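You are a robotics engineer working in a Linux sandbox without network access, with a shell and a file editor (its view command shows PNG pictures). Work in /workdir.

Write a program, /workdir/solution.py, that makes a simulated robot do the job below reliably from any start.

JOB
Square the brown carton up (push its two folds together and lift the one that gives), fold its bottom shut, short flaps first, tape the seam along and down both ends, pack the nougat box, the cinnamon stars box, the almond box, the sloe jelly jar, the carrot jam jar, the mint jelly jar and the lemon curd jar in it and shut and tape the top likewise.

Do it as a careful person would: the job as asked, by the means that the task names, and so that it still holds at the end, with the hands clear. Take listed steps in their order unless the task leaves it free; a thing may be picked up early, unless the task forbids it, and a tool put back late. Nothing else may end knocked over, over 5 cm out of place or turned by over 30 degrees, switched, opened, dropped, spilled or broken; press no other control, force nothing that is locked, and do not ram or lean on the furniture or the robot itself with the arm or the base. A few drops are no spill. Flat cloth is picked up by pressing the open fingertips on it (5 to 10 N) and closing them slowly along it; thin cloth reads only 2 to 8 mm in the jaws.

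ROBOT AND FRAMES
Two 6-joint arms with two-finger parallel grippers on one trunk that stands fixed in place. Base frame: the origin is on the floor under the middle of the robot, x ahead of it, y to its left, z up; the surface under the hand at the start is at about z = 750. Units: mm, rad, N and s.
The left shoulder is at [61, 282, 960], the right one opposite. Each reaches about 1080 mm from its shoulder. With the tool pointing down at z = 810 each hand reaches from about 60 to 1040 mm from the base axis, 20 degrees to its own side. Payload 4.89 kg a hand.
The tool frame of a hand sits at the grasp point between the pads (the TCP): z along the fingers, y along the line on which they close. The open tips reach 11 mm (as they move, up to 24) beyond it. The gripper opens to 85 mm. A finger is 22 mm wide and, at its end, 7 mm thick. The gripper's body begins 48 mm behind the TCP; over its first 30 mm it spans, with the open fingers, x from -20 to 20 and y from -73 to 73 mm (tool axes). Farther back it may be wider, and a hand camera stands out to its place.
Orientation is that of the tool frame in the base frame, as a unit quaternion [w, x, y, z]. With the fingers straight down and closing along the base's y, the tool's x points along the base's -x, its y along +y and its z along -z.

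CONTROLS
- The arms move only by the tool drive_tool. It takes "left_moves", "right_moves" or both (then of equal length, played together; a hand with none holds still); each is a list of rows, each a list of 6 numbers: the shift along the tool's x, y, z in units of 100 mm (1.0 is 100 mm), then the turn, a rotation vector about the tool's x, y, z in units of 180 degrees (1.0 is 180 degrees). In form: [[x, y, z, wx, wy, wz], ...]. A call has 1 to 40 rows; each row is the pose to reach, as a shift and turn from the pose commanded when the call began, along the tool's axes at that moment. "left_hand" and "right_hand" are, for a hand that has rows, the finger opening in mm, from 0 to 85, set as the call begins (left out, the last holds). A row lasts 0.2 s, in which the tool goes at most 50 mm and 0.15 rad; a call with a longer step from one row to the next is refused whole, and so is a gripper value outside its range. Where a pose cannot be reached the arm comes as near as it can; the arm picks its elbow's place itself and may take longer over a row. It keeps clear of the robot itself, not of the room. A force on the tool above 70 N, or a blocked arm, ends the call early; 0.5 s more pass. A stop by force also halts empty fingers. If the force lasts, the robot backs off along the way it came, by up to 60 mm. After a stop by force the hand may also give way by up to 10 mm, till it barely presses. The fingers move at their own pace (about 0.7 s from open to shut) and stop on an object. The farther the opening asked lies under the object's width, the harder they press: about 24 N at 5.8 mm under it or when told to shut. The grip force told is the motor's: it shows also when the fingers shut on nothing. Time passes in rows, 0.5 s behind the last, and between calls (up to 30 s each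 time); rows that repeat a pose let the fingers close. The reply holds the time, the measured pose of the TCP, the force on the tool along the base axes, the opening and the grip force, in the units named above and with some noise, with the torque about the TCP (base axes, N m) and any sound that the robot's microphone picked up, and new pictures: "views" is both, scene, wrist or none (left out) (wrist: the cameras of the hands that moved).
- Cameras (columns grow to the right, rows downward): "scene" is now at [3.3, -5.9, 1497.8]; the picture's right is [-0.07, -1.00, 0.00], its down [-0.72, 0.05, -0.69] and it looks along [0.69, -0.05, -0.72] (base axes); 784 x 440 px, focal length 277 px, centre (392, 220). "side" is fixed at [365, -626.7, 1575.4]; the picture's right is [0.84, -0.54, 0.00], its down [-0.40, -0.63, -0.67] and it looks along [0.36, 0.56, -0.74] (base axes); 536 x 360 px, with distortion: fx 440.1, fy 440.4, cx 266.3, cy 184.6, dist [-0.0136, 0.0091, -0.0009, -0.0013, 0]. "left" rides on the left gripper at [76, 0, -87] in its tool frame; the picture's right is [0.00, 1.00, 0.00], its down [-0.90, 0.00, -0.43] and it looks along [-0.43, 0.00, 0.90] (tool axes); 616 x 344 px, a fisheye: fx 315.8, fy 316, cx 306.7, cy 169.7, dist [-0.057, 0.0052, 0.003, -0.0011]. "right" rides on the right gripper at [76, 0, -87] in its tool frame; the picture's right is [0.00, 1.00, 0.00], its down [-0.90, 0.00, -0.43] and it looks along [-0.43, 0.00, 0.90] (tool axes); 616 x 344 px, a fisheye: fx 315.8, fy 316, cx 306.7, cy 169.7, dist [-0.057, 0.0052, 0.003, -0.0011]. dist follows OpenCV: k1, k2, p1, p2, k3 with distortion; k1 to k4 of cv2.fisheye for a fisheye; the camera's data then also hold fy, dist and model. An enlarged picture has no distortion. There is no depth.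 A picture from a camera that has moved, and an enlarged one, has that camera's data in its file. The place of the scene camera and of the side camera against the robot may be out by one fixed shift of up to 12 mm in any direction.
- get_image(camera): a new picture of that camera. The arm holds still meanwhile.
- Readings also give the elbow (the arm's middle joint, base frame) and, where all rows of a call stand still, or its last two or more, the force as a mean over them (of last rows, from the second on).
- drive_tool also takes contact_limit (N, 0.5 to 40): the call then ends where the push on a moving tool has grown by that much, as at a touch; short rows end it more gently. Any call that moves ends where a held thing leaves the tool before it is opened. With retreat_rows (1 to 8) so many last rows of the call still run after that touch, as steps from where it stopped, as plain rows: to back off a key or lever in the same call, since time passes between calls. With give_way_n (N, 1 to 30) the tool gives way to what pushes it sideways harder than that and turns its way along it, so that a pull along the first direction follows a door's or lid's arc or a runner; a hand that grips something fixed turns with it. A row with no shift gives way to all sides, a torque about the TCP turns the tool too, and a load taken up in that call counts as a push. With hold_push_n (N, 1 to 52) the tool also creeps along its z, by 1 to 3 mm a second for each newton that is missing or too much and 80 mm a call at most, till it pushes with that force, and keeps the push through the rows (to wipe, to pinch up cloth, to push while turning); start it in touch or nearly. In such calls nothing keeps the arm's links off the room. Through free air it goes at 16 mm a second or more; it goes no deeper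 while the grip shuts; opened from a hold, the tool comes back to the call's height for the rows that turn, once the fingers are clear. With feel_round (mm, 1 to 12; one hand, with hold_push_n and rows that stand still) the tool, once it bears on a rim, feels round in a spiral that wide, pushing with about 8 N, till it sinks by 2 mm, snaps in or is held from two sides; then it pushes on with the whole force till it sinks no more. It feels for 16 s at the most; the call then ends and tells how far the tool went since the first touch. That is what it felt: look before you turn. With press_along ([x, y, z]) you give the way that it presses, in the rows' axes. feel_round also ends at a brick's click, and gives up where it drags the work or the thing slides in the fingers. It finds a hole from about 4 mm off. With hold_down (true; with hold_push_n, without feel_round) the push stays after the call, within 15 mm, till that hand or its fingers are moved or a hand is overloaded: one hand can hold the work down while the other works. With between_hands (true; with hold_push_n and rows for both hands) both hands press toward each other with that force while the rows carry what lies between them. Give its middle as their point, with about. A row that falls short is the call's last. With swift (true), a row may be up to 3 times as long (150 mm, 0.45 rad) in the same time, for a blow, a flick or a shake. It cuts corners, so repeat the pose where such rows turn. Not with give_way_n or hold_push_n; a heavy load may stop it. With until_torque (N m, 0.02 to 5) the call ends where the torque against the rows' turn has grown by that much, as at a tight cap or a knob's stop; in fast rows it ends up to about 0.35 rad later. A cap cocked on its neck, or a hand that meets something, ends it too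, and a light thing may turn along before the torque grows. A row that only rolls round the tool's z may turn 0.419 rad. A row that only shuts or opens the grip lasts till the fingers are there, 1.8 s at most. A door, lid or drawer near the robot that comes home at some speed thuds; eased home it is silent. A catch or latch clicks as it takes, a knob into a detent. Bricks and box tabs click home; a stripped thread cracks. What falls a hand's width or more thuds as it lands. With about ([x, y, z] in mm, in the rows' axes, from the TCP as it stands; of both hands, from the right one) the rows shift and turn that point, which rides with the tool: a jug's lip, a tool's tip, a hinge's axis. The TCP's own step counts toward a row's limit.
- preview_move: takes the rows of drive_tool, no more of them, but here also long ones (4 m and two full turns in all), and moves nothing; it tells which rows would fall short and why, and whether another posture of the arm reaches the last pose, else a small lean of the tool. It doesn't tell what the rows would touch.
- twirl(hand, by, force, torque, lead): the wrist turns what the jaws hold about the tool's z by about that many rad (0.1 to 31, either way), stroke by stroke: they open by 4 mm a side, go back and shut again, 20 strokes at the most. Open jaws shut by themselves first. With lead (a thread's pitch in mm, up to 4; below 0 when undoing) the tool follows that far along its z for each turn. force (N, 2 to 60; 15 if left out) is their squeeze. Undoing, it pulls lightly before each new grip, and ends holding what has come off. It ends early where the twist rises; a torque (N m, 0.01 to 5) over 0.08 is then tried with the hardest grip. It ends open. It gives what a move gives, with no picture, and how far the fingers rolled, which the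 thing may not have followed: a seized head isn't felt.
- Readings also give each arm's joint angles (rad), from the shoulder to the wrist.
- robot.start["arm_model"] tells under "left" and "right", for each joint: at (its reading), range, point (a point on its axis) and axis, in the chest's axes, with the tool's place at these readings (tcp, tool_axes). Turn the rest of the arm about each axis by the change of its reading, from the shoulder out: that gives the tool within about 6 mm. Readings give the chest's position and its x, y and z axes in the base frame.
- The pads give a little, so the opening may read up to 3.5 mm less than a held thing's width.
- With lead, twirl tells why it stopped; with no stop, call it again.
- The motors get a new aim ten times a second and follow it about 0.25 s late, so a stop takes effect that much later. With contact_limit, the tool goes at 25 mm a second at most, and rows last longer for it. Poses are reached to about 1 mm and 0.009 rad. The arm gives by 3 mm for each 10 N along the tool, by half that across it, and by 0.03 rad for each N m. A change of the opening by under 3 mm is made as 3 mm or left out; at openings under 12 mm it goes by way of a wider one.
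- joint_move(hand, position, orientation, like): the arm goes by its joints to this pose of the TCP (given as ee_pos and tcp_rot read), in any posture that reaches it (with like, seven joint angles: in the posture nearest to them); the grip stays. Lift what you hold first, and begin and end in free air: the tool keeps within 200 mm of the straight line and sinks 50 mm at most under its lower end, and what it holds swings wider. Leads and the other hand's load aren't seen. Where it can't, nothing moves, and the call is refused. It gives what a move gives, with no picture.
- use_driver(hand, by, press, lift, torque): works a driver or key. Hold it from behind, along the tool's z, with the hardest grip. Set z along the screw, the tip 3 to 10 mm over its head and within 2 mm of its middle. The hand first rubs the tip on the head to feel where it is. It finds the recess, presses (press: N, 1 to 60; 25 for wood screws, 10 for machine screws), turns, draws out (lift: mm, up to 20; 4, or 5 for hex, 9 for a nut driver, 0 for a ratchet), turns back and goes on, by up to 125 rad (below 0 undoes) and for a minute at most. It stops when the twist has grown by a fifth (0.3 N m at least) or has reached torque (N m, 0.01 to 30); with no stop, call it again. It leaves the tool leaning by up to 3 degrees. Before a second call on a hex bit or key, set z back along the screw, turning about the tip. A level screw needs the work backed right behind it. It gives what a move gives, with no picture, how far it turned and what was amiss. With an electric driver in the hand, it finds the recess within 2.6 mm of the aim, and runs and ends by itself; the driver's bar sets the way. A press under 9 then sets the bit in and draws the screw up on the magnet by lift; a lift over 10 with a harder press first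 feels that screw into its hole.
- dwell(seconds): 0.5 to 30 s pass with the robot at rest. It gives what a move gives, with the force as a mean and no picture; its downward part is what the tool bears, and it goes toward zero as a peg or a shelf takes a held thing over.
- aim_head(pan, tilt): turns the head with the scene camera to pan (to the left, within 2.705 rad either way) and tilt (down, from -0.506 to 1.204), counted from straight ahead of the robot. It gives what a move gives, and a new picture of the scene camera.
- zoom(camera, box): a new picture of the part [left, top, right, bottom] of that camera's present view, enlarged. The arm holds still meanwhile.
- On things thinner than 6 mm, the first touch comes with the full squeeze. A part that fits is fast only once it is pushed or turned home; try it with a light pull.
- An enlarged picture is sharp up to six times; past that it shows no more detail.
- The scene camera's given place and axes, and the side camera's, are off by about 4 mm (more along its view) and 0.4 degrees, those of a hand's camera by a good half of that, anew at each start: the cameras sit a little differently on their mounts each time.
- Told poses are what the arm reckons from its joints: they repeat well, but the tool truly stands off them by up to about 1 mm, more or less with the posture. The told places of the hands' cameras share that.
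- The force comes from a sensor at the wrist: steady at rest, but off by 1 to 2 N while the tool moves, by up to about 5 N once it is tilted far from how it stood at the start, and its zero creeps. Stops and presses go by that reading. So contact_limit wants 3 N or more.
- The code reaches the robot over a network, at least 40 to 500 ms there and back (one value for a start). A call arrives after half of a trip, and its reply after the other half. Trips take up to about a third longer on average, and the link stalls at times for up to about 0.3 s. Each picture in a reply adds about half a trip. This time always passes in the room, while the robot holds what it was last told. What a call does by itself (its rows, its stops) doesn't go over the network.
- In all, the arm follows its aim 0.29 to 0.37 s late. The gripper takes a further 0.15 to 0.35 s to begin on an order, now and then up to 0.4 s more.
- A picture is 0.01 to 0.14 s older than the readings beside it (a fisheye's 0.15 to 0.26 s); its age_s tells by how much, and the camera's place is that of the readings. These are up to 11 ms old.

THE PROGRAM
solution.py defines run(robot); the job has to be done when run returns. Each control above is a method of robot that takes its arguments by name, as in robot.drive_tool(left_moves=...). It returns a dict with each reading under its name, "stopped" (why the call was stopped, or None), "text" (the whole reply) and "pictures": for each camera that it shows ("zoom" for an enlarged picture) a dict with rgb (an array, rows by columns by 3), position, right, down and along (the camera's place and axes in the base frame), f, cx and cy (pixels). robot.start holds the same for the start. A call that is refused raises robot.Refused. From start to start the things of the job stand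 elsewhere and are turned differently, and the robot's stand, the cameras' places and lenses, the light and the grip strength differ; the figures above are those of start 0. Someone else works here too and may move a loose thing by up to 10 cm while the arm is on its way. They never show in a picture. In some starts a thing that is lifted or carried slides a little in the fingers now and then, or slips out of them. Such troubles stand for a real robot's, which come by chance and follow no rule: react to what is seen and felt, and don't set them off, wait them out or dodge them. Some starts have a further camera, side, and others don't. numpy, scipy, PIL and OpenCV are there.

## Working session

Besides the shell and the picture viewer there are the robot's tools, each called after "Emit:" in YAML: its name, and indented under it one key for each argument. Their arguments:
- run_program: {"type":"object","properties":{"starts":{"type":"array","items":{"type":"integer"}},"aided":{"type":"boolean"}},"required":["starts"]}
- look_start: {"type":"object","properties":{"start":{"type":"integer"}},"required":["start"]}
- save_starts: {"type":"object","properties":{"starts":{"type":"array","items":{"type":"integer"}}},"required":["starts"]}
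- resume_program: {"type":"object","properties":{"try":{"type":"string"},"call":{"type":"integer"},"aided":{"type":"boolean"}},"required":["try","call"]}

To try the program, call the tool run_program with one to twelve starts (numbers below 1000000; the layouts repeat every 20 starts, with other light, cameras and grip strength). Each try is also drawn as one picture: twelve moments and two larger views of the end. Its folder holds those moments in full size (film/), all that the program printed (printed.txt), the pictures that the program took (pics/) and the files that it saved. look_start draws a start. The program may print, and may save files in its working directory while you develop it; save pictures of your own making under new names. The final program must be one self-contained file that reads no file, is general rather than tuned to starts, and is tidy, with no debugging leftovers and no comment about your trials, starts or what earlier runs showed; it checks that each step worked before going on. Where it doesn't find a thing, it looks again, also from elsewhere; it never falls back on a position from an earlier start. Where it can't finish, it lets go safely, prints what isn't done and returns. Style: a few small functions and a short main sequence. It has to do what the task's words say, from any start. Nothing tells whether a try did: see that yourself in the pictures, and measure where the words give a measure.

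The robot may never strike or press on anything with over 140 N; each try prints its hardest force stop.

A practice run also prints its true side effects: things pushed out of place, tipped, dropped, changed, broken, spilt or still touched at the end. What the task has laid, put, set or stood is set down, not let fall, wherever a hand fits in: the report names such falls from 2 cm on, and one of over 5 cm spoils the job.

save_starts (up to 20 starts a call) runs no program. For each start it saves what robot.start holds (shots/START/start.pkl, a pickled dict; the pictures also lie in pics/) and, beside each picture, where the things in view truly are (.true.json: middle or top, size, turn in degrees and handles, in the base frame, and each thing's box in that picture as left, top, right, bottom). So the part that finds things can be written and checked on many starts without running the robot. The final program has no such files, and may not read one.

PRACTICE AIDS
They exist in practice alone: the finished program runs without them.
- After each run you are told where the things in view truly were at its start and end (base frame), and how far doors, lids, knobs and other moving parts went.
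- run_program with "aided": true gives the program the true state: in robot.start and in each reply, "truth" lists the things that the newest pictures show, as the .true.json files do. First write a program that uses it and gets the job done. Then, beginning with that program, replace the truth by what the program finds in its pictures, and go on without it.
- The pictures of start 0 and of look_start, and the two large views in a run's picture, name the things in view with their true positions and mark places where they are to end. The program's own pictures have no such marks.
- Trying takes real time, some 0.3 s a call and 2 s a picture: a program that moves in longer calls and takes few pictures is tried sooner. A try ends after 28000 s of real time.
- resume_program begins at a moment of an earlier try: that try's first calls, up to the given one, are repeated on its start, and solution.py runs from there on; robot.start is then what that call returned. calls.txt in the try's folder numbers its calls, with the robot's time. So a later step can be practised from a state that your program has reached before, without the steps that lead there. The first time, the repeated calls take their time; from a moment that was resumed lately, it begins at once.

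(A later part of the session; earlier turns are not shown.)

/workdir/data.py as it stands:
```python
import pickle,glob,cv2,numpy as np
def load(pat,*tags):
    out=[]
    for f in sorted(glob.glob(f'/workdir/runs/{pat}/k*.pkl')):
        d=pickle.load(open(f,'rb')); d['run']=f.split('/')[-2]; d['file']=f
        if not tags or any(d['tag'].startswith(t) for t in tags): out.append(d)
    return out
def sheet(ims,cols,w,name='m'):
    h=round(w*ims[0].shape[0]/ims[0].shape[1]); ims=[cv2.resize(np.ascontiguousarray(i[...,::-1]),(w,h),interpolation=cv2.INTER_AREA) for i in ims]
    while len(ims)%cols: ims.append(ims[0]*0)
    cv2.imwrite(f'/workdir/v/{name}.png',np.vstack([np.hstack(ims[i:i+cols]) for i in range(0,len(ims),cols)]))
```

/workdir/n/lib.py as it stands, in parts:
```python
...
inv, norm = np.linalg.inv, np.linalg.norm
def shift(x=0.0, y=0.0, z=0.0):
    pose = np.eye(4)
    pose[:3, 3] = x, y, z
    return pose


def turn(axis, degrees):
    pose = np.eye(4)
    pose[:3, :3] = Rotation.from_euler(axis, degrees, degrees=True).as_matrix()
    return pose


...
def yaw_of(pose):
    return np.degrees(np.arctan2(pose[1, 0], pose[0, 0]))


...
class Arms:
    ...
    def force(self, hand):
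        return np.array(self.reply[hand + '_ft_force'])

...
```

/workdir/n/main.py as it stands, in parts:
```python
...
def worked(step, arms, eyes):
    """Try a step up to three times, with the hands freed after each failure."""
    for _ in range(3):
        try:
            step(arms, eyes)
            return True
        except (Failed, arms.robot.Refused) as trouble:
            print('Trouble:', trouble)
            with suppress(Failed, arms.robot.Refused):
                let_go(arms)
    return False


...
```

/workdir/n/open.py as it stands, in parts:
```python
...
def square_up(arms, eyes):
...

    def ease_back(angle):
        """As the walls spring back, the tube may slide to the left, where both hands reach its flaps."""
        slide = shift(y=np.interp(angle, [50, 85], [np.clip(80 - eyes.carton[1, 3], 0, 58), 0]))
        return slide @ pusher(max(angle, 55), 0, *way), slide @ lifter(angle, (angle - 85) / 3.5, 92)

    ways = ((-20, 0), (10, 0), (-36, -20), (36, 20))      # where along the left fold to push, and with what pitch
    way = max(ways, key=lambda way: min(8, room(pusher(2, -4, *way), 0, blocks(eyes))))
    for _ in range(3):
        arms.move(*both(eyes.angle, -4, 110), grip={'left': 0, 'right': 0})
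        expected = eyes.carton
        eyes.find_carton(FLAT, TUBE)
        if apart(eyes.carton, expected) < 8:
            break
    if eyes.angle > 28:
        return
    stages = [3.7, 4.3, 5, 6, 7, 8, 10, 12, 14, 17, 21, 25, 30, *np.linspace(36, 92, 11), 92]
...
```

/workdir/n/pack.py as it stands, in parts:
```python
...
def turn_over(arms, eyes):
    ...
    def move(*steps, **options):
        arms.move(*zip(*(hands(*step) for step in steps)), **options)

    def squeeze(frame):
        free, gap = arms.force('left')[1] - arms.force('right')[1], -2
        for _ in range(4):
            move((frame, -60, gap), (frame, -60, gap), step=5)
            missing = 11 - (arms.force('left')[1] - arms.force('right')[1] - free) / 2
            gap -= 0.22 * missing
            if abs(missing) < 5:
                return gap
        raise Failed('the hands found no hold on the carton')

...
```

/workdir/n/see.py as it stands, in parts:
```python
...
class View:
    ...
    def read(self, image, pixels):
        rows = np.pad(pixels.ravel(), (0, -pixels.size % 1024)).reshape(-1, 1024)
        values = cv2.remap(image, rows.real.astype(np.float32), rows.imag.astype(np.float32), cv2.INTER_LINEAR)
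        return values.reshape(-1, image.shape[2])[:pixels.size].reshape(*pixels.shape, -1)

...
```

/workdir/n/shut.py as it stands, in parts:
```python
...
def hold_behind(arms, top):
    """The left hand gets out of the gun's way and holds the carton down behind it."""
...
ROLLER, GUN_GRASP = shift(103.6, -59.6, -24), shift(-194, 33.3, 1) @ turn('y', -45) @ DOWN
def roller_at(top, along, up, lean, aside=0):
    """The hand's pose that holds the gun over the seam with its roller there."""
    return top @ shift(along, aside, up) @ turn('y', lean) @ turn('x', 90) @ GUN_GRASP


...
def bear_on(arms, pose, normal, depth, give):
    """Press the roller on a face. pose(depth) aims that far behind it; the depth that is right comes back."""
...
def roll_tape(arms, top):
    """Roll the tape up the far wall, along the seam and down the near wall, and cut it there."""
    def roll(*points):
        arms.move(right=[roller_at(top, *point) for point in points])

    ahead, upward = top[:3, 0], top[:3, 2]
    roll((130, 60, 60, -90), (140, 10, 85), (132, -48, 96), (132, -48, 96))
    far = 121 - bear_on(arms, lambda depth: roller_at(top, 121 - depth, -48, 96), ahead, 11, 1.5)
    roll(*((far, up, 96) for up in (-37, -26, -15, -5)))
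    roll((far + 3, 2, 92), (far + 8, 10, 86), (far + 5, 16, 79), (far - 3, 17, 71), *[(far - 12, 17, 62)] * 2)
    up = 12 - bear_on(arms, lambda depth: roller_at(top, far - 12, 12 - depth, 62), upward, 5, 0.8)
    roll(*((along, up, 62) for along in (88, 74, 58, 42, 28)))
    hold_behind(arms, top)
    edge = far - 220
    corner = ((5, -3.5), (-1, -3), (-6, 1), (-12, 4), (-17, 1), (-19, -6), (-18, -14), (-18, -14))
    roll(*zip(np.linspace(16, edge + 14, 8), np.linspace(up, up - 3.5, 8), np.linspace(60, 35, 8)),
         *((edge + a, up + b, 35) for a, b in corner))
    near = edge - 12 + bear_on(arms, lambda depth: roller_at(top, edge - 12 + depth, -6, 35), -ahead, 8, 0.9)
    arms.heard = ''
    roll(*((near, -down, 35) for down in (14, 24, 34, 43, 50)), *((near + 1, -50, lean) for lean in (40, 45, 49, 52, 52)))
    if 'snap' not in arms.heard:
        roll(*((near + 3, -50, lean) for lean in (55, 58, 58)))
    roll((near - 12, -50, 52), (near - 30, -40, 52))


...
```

```bash
cd /workdir && for r in 045_start113 045_start114 045_start119 039_start56; do echo $r; awk '/== tape the bottom/{n++} n==2' runs/$r/log.txt | sed -n '/gun straight/,/taped min/p' | grep -v '~' | cut -c1-150 | tail -n +5; done
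```

```text
045_start113
  #204 t488 L2 [534.4 47.6 882.7] F[-1.9 2.5 18.5] w57.6 g3.6 
  #205 t492 R12 [789.8 40.2 1002.4] F[0.6 1.4 -5.5] w22.0 g30.1 
  #206 t493 R4 [771.2 40.4 1004.3] F[9.1 2.1 -5.8] w22.0 g31.0 ['heard: rip, snap, rip, snap, rip, snap, rip']
  #207 t495 R4 [773.7 40.1 1046.8] F[6.8 1.0 -6.4] w22.0 g30.2 ['heard: snap, rip']
  #208 t498 R7 [644.0 43.8 1066.0] F[1.5 1.1 -4.4] w22.0 g30.6 
  #209 t499 R3 [644.1 44.2 1060.6] F[0.4 1.4 3.6] w22.0 g30.9 ['heard: rip']
  #210 t501 R5 [570.3 45.6 1059.7] F[2.9 1.2 2.9] w22.0 g31.2 ['heard: rip']
  #211 t503 L1 [509.1 59.1 908.9] F[-1.7 0.7 -0.8] w61.6 g0.1 
  #212 t506 L12 [678.3 131.8 918.1] F[-0.7 -2.3 -0.4] w0.0 g23.3 
  #213 t509 L8 [686.7 76.4 886.0] F[-4.1 -2.7 11.3] w0.0 g21.2 
  #214 t510 L2 [686.7 76.6 885.8] F[-6.2 -3.2 20.0] w0.0 g21.2 
  #215 t514 R16 [339.4 51.5 995.8] F[2.3 2.2 -4.0] w22.0 g30.7 ['heard: rip, rip']
  #216 t515 R3 [351.9 51.4 995.0] F[-3.2 1.8 -4.8] w22.0 g31.3 ['heard: rip']
  #217 t518 R10 [400.1 50.5 985.6] F[-4.2 2.2 -6.2] w22.0 g31.3 ['heard: rip, snap, rip, snap']
  #218 t520 R2 [371.4 51.1 996.4] F[2.0 1.3 -5.2] w22.3 g30.8 
  #219 t522 L8 [626.8 266.9 1027.0] F[-1.4 -2.6 -0.5] w0.0 g23.4 R8 [382.6 -68.0 1041.4] F[1.6 1.5 -5.0] w22.0 g30.8 
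  #220 t528 R25 [607.8 -221.9 793.1] F[1.3 1.0 -1.9] w22.0 g30.9 
  #221 t530 R3 [607.9 -222.1 792.7] F[1.2 0.7 1.3] w44.6 g0.1 
  #222 t532 R4 [607.8 -221.8 963.3] F[1.2 0.7 0.8] w44.6 g0.1 
   carton True upright (90, 90, 90, 90) [606.6 45.9 -1.5 90.1] err [-1.7 0.4 -0.5 0.1] q41/36 | Kb90 Kt90 lb90 fb90 rb90 rt90 lt90 ft90
   taped min 0.65 mean 0.73: 81 78 78 76 75 74 74 72 70 70 70 71 71 70 74 65 65
045_start114
  #204 t438 L2 [529.8 10.3 882.4] F[0.9 2.8 18.1] w58.1 g4.2 
  #205 t441 R12 [787.0 -1.0 1003.3] F[-1.9 1.2 -3.9] w22.1 g43.9 
  #206 t443 R4 [766.9 -1.2 1004.5] F[5.5 1.8 -3.4] w22.1 g43.6 ['heard: rip, snap, rip']
  #207 t444 R4 [767.3 -0.6 1047.0] F[4.6 1.1 -4.5] w22.1 g43.9 ['heard: snap, rip']
  #208 t447 R7 [638.9 5.3 1065.4] F[-0.5 1.2 -5.0] w22.1 g44.2 
  #209 t449 R3 [639.6 4.1 1057.9] F[1.4 0.7 1.7] w22.1 g43.9 ['heard: rip']
  #210 t450 R5 [568.4 7.9 1059.1] F[0.5 0.8 3.5] w22.1 g43.9 ['heard: rip']
  #211 t452 L1 [505.1 22.2 909.1] F[1.7 1.1 -0.6] w61.9 g0.0 
  #212 t455 L12 [674.6 92.2 917.9] F[0.4 0.2 0.0] w0.0 g34.4 
  #213 t458 L8 [682.9 37.2 885.8] F[-2.1 0.0 11.2] w0.0 g34.2 
  #214 t459 L2 [682.9 37.3 885.6] F[-3.5 0.1 19.7] w0.0 g34.0 
  #215 t462 R16 [335.2 17.3 992.8] F[0.3 0.5 -5.3] w22.1 g43.7 ['heard: rip, rip']
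  #216 t464 R3 [346.2 17.4 993.1] F[-8.7 0.7 -5.1] w22.1 g43.8 ['heard: rip']
  #217 t465 R2 [345.1 16.9 993.1] F[-5.9 1.3 -5.5] w22.1 g44.3 
  #218 t468 R10 [392.7 15.4 984.3] F[-6.6 1.2 -7.1] w22.1 g44.0 ['heard: rip, snap, rip, snap']
  #219 t469 R2 [363.9 16.8 994.7] F[-0.2 0.8 -5.5] w22.1 g44.1 
  #220 t472 L8 [622.9 227.3 1026.5] F[0.9 -0.6 0.3] w0.0 g33.7 R8 [374.4 -103.8 1040.8] F[0.3 0.3 -5.5] w22.1 g43.6 
  #221 t478 R25 [599.4 -261.7 792.7] F[0.3 -0.4 -5.8] w22.1 g44.0 
  #222 t480 R3 [599.2 -261.7 792.5] F[0.4 -0.5 -1.4] w44.5 g0.1 
  #223 t482 R4 [599.6 -260.4 961.9] F[0.3 -0.8 -2.2] w44.5 g0.0 
   carton True upright (90, 90, 90, 90) [602.3 7.3 -2.2 90.2] err [-0.3 -0.1 -0.2 0.2] q36/32 | lb90 fb90 lt90 rb90 Kt90 rt90 Kb90 ft90
   taped min 0.57 mean 0.68: 75 72 67 68 67 69 69 67 65 67 67 63 63 65 69 62 57
045_start119
  #209 t453 R12 [715.1 27.4 1002.1] F[0.3 1.1 -4.7] w22.0 g30.6 
  #210 t454 R4 [696.0 29.1 1003.5] F[7.9 1.0 -5.1] w22.0 g31.1 ['heard: rip']
  #211 t456 R4 [696.8 28.8 1046.1] F[6.4 0.6 -6.0] w22.0 g30.8 ['heard: snap, rip']
  #212 t458 R7 [567.6 36.4 1065.6] F[1.6 1.7 -5.0] w22.0 g30.6 
  #213 t459 R3 [567.0 36.5 1059.7] F[0.9 2.0 4.5] w22.0 g30.5 ['heard: rip']
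  #214 t460 R2 [567.9 36.5 1060.1] F[1.8 2.5 1.5] w22.0 g31.0 
  #215 t462 R5 [496.2 40.0 1059.8] F[2.2 2.1 1.2] w22.0 g30.9 ['heard: rip']
  #216 t464 L1 [434.5 56.4 911.0] F[-0.1 1.3 0.6] w62.5 g0.1 
  #217 t467 L12 [605.8 123.9 917.9] F[-0.4 -0.2 0.4] w0.0 g25.5 
  #218 t469 L8 [612.5 69.1 885.4] F[-2.5 0.2 12.2] w0.0 g21.2 
  #219 t470 L2 [612.5 69.2 885.2] F[-4.0 0.2 20.1] w0.0 g21.4 
  #220 t474 R16 [263.5 53.6 996.0] F[1.8 2.4 -5.7] w22.0 g30.3 ['heard: rip, rip']
  #221 t476 R3 [275.5 53.1 994.4] F[-5.6 2.5 -5.0] w22.0 g31.1 ['heard: rip']
  #222 t478 R10 [322.8 49.8 984.6] F[-4.3 2.6 -6.8] w22.0 g30.9 ['heard: rip, snap, rip, snap']
  #223 t479 R2 [293.5 51.7 995.0] F[1.5 2.2 -5.4] w22.0 g30.7 
  #224 t482 L8 [552.3 259.6 1027.1] F[-0.4 -0.1 0.2] w0.0 g25.5 R8 [304.1 -67.8 1040.6] F[1.2 2.5 -5.2] w22.0 g30.7 
  #225 t488 R25 [504.6 -227.0 792.4] F[0.8 1.7 -4.6] w22.0 g30.9 
  #226 t489 R3 [504.5 -227.0 792.4] F[0.8 1.5 -0.6] w44.5 g0.1 
  #227 t491 R4 [505.0 -226.2 963.0] F[1.1 1.9 -1.3] w44.8 g0.0 
   carton True upright (90, 90, 90, 90) [531.1 40.0 -3.3 90.3] err [-1.8 -0.4 -0.3 0.3] q35/31 | Kb90 Kt90 lt90 lb90 fb90 ft90 rt90 rb90
   taped min 0.54 mean 0.73: 84 80 81 78 77 77 73 70 72 71 72 72 73 71 72 60 54
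039_start56
  #202 t438 R12 [714.8 131.2 1003.0] F[0.2 -0.6 -2.9] w22.1 g30.5 
  #203 t440 R4 [695.2 132.1 1004.2] F[6.1 -0.4 -2.8] w22.1 g30.7 ['heard: rip, snap, rip, snap, rip, snap, rip']
  #204 t441 R4 [694.3 132.0 1046.5] F[5.8 -0.7 -3.0] w22.4 g30.5 ['heard: snap, rip']
  #205 t443 R7 [565.1 138.6 1066.7] F[-0.2 -1.0 -3.4] w22.1 g31.1 
  #206 t444 R3 [564.3 138.3 1059.8] F[-0.9 -0.2 5.1] w22.1 g31.0 ['heard: rip']
  #207 t446 R5 [495.7 141.1 1059.4] F[0.2 -0.9 3.3] w22.1 g30.4 ['heard: rip']
  #208 t447 L1 [433.2 156.9 910.8] F[-1.2 0.1 0.5] w62.4 g0.2 
  #209 t450 L12 [602.7 226.6 917.4] F[-1.7 -0.7 -1.6] w0.0 g24.7 
  #210 t453 L8 [611.0 171.9 885.6] F[-3.8 -0.9 11.4] w0.0 g21.6 
  #211 t454 L2 [611.0 172.0 885.4] F[-5.8 -0.8 19.6] w0.0 g21.0 
  #212 t458 R16 [260.9 153.6 995.6] F[-0.9 -1.2 -3.0] w22.1 g30.9 ['heard: rip, rip']
  #213 t459 R3 [273.2 152.3 995.3] F[-5.5 -0.6 -3.2] w22.1 g30.8 ['heard: rip']
  #214 t462 R10 [321.8 150.4 985.6] F[-9.3 -0.6 -3.1] w22.4 g30.7 ['heard: rip, snap, rip, snap']
  #215 t463 R2 [293.1 151.9 996.1] F[-0.4 -0.4 -3.3] w22.1 g30.9 
  #216 t466 L8 [551.1 361.3 1027.3] F[-1.5 -1.1 -0.6] w0.0 g24.9 R8 [303.8 31.7 1040.7] F[-0.3 -0.5 -3.5] w22.1 g30.9 
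  #217 t471 R25 [508.2 -125.8 792.2] F[-1.3 -0.3 -3.1] w22.1 g31.1 
  #218 t473 R3 [508.1 -125.7 792.3] F[-1.1 -0.5 0.6] w44.5 g0.0 
  #219 t476 R4 [468.9 -124.6 962.3] F[-1.8 0.0 1.0] w44.8 g0.1 
   carton True upright (90, 90, 90, 90) [530.3 142.0 -2.6 90.4] err [-1.3 -0.5 -0.6 0.4] q38/35 | Kt90 Kb90 ft90 lb90 lt90 fb90 rt90 rb90
   taped min 0.55 mean 0.70: 80 75 76 72 74 71 71 69 69 70 69 70 68 67 69 61 55
```

```bash
cd /workdir && sed -n '203,208p' runs/045_start113/calls.txt; cat > n/x12.py <<'E'


def run(robot):
    arms = Arms(robot)
    top = arms.aim['right'] @ inv(GUN_GRASP) @ inv(turn('y', 96) @ turn('x', 90)) @ shift(-132, 0, 48)
    top = shift(*top[:3, 3]) @ turn('z', yaw_of(top)); print(top[:3, 3])
    arms.carrying = {'right'}
    def roll(*points):
        arms.heard = ''
        arms.move(right=[roller_at(top, *point) for point in points])
        print(np.round(points[-1], 1), arms.force('right'), arms.heard)
    ahead, upward = top[:3, 0], top[:3, 2]
    far = 121 - bear_on(arms, lambda depth: roller_at(top, 121 - depth, -48, 96), ahead, 11, 1.5); print(arms.heard)
    for up in (-46, -44, -42, -40, -37, -33, -26, -15, -5): roll((far, up, 96))
    roll((far + 3, 2, 92), (far + 8, 10, 86), (far + 5, 16, 79), (far - 3, 17, 71), *[(far - 12, 17, 62)] * 2)
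    up = 12 - bear_on(arms, lambda depth: roller_at(top, far - 12, 12 - depth, 62), upward, 5, 0.8)
    roll(*((along, up, 62) for along in (88, 74, 58, 42, 28)))
    hold_behind(arms, top)
    edge = far - 220
    corner = ((5, -3.5), (-1, -3), (-6, 1), (-12, 4), (-17, 1), (-19, -6), (-18, -14), (-18, -14))
    roll(*zip(np.linspace(16, edge + 14, 8), np.linspace(up, up - 3.5, 8), np.linspace(60, 35, 8)),
         *((edge + a, up + b, 35) for a, b in corner))
    near = edge - 12 + bear_on(arms, lambda depth: roller_at(top, edge - 12 + depth, -6, 35), -ahead, 8, 0.9)
    for down in (14, 24, 34, 38, 41, 44, 46, 48, 50): roll((near, -down, 35))
    for lean in (40, 45, 49, 52): roll((near + 1, -50, lean))
    roll((near - 12, -50, 52), (near - 30, -40, 52))
E
./mk.sh lib.py see.py eyes.py open.py shut.py pack.py main.py x12.py
```

```text
203 486.9 s drive_tool
204 488.2 s drive_tool
205 491.6 s drive_tool
206 493.3 s drive_tool
207 495.0 s drive_tool
208 497.6 s drive_tool
```

Emit:
resume_program:
  try: "045_start113"
  call: 205
  aided: true

```text
start 113: the program ran to its end; ended at 539 s after 33 calls; force stops 0; side effects: pc carton back top is still touched; pc gun is still touched; picture: runs/048_start113/film.png
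truly, at the start (base frame, mm): nougat box middle [611.0, -325.0, 792.0], turned -143.0 degrees; brown carton inside top [613.0, 137.0, 838.0], turned -90.0 degrees; cinnamon stars box middle [753.0, -330.0, 792.0], turned -90.0 degrees; almond box middle [828.0, -367.0, 792.0], turned 14.0 degrees; sloe jelly jar middle [677.0, 387.0, 794.0], turned 116.0 degrees; carrot jam jar middle [592.0, 359.0, 794.0], turned 45.0 degrees; mint jelly jar middle [796.0, 404.0, 794.0], turned 7.0 degrees; lemon curd jar middle [746.0, 303.0, 794.0], turned 130.0 degrees; brown carton back bottom flap middle [570.0, -8.0, 773.0], turned to 0.0 degrees (shut 90.0, open 0.0); red tape gun middle [658.0, -204.0, 791.0], turned 3.0 degrees; brown carton back wall middle [655.0, -8.0, 773.0], turned to 178.0 degrees (shut 90.0, open 0.0); parcel work board middle [665.0, 20.0, 756.0], turned -90.0 degrees; brown carton back top flap middle [740.0, -8.0, 773.0], turned to 0.0 degrees (shut 90.0, open 0.0); brown carton left bottom flap middle [574.0, 170.0, 770.0], turned to 0.0 degrees (shut 90.0, open 0.0); brown carton front bottom flap middle [570.0, 137.0, 764.0], turned to -0.0 degrees (shut 90.0, open 0.0); brown carton left wall middle [655.0, 170.0, 770.0], turned to 2.0 degrees (shut 90.0, open 0.0)
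truly, at the end (base frame, mm): nougat box middle [609.0, 93.0, 797.0], turned 180.0 degrees; brown carton inside top [610.0, 45.0, 770.0], turned 179.0 degrees; cinnamon stars box middle [606.0, 1.0, 795.0], turned 179.0 degrees; almond box middle [607.0, 44.0, 795.0], turned -1.0 degrees; sloe jelly jar middle [540.0, 17.0, 801.0], turned 121.0 degrees; carrot jam jar middle [542.0, 76.0, 801.0], turned 38.0 degrees; mint jelly jar middle [673.0, 14.0, 801.0], turned -4.0 degrees; lemon curd jar middle [673.0, 75.0, 801.0], turned 135.0 degrees; brown carton left top flap middle [680.0, 43.0, 856.0], turned to 90.0 degrees (shut 90.0, open 0.0); brown carton back top flap middle [611.0, 82.0, 860.0], turned to 90.3 degrees (shut 90.0, open 0.0); red tape gun middle [417.0, 50.0, 962.0], turned -2.0 degrees; brown carton left wall middle [717.0, 42.0, 812.0], turned to 89.9 degrees (shut 90.0, open 0.0); brown carton front top flap middle [609.0, 7.0, 860.0], turned to 90.3 degrees (shut 90.0, open 0.0); brown carton back wall middle [612.0, 119.0, 812.0], turned to 90.1 degrees (shut 90.0, open 0.0); brown carton left bottom flap middle [680.0, 43.0, 767.0], turned to 89.7 degrees (shut 90.0, open 0.0); parcel work board middle [665.0, 20.0, 756.0], turned -90.0 degrees
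truly, parts that move: brown carton back bottom flap turns from 90 (shut) to 0 (open) degrees: 0 at the start, -1.5 to 90.6 on the way, 90 at the end; brown carton back wall turns from 90 (shut) to 0 (open) degrees: 178 at the start, 84.9 to 178 on the way, 90.1 at the end; brown carton back top flap turns from 90 (shut) to 0 (open) degrees: 0 at the start, -36.3 to 90.9 on the way, 90.3 at the end; brown carton left bottom flap turns from 90 (shut) to 0 (open) degrees: 0 at the start, -1.3 to 99.1 on the way, 89.7 at the end; brown carton front bottom flap turns from 90 (shut) to 0 (open) degrees: -0 at the start, -1.3 to 90.3 on the way, 90 at the end; brown carton left wall turns from 90 (shut) to 0 (open) degrees: 2 at the start, 2 to 95.1 on the way, 89.9 at the end; brown carton left top flap turns from 90 (shut) to 0 (open) degrees: 0 at the start, 0 to 98.2 on the way, 90 at the end; brown carton front top flap turns from 90 (shut) to 0 (open) degrees: 0 at the start, -35.7 to 90.3 on the way, 90.3 at the end
[604.13560224  46.00851976 861.66363893]
heard: rip, snap, rip, snap, rip
[112.7 -46.   96. ] [ 6.7  1.6 -6.3] 
[112.7 -44.   96. ] [ 6.6  1.1 -6.4] 
[112.7 -42.   96. ] [ 7.   1.1 -6.5] 
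[112.7 -40.   96. ] [ 6.8  1.4 -6.9] 
[112.7 -37.   96. ] [ 6.9  1.  -6.8] heard: rip
[112.7 -33.   96. ] [ 6.5  1.3 -6.8] 
[112.7 -26.   96. ] [ 7.2  1.2 -6.8] 
[112.7 -15.   96. ] [ 6.5  1.3 -6.5] heard: rip
[112.7  -5.   96. ] [ 6.4  1.5 -6.6] 
[100.7  17.   62. ] [ 1.7  1.5 -4.6] 
[28.   8.4 62. ] [2.7 1.3 2.8] heard: rip
[-125.3   -5.6   35. ] [ 2.1  1.8 -4.4] heard: rip, rip
[-110.1  -14.    35. ] [-3.2  2.  -3.5] 
[-110.1  -24.    35. ] [-3.1  2.1 -3.8] heard: rip
[-110.1  -34.    35. ] [-3.4  2.  -3.6] 
[-110.1  -38.    35. ] [-2.9  1.9 -3.9] heard: rip
[-110.1  -41.    35. ] [-2.5  1.9 -4.2] 
[-110.1  -44.    35. ] [-2.6  2.  -3.9] 
[-110.1  -46.    35. ] [-2.8  1.7 -3.5] heard: snap, rip
[-110.1  -48.    35. ] [-2.2  1.9 -3.8] 
[-110.1  -50.    35. ] [-2.3  2.1 -3.5] 
[-109.1  -50.    40. ] [-2.2  2.1 -5.1] 
[-109.1  -50.    45. ] [-3.   2.1 -4.5] 
[-109.1  -50.    49. ] [-3.4  2.7 -6.1] heard: snap
[-109.1  -50.    52. ] [-5.1  1.9 -4.2] 
[-140.1  -40.    52. ] [ 2.1  1.7 -5.2]
```

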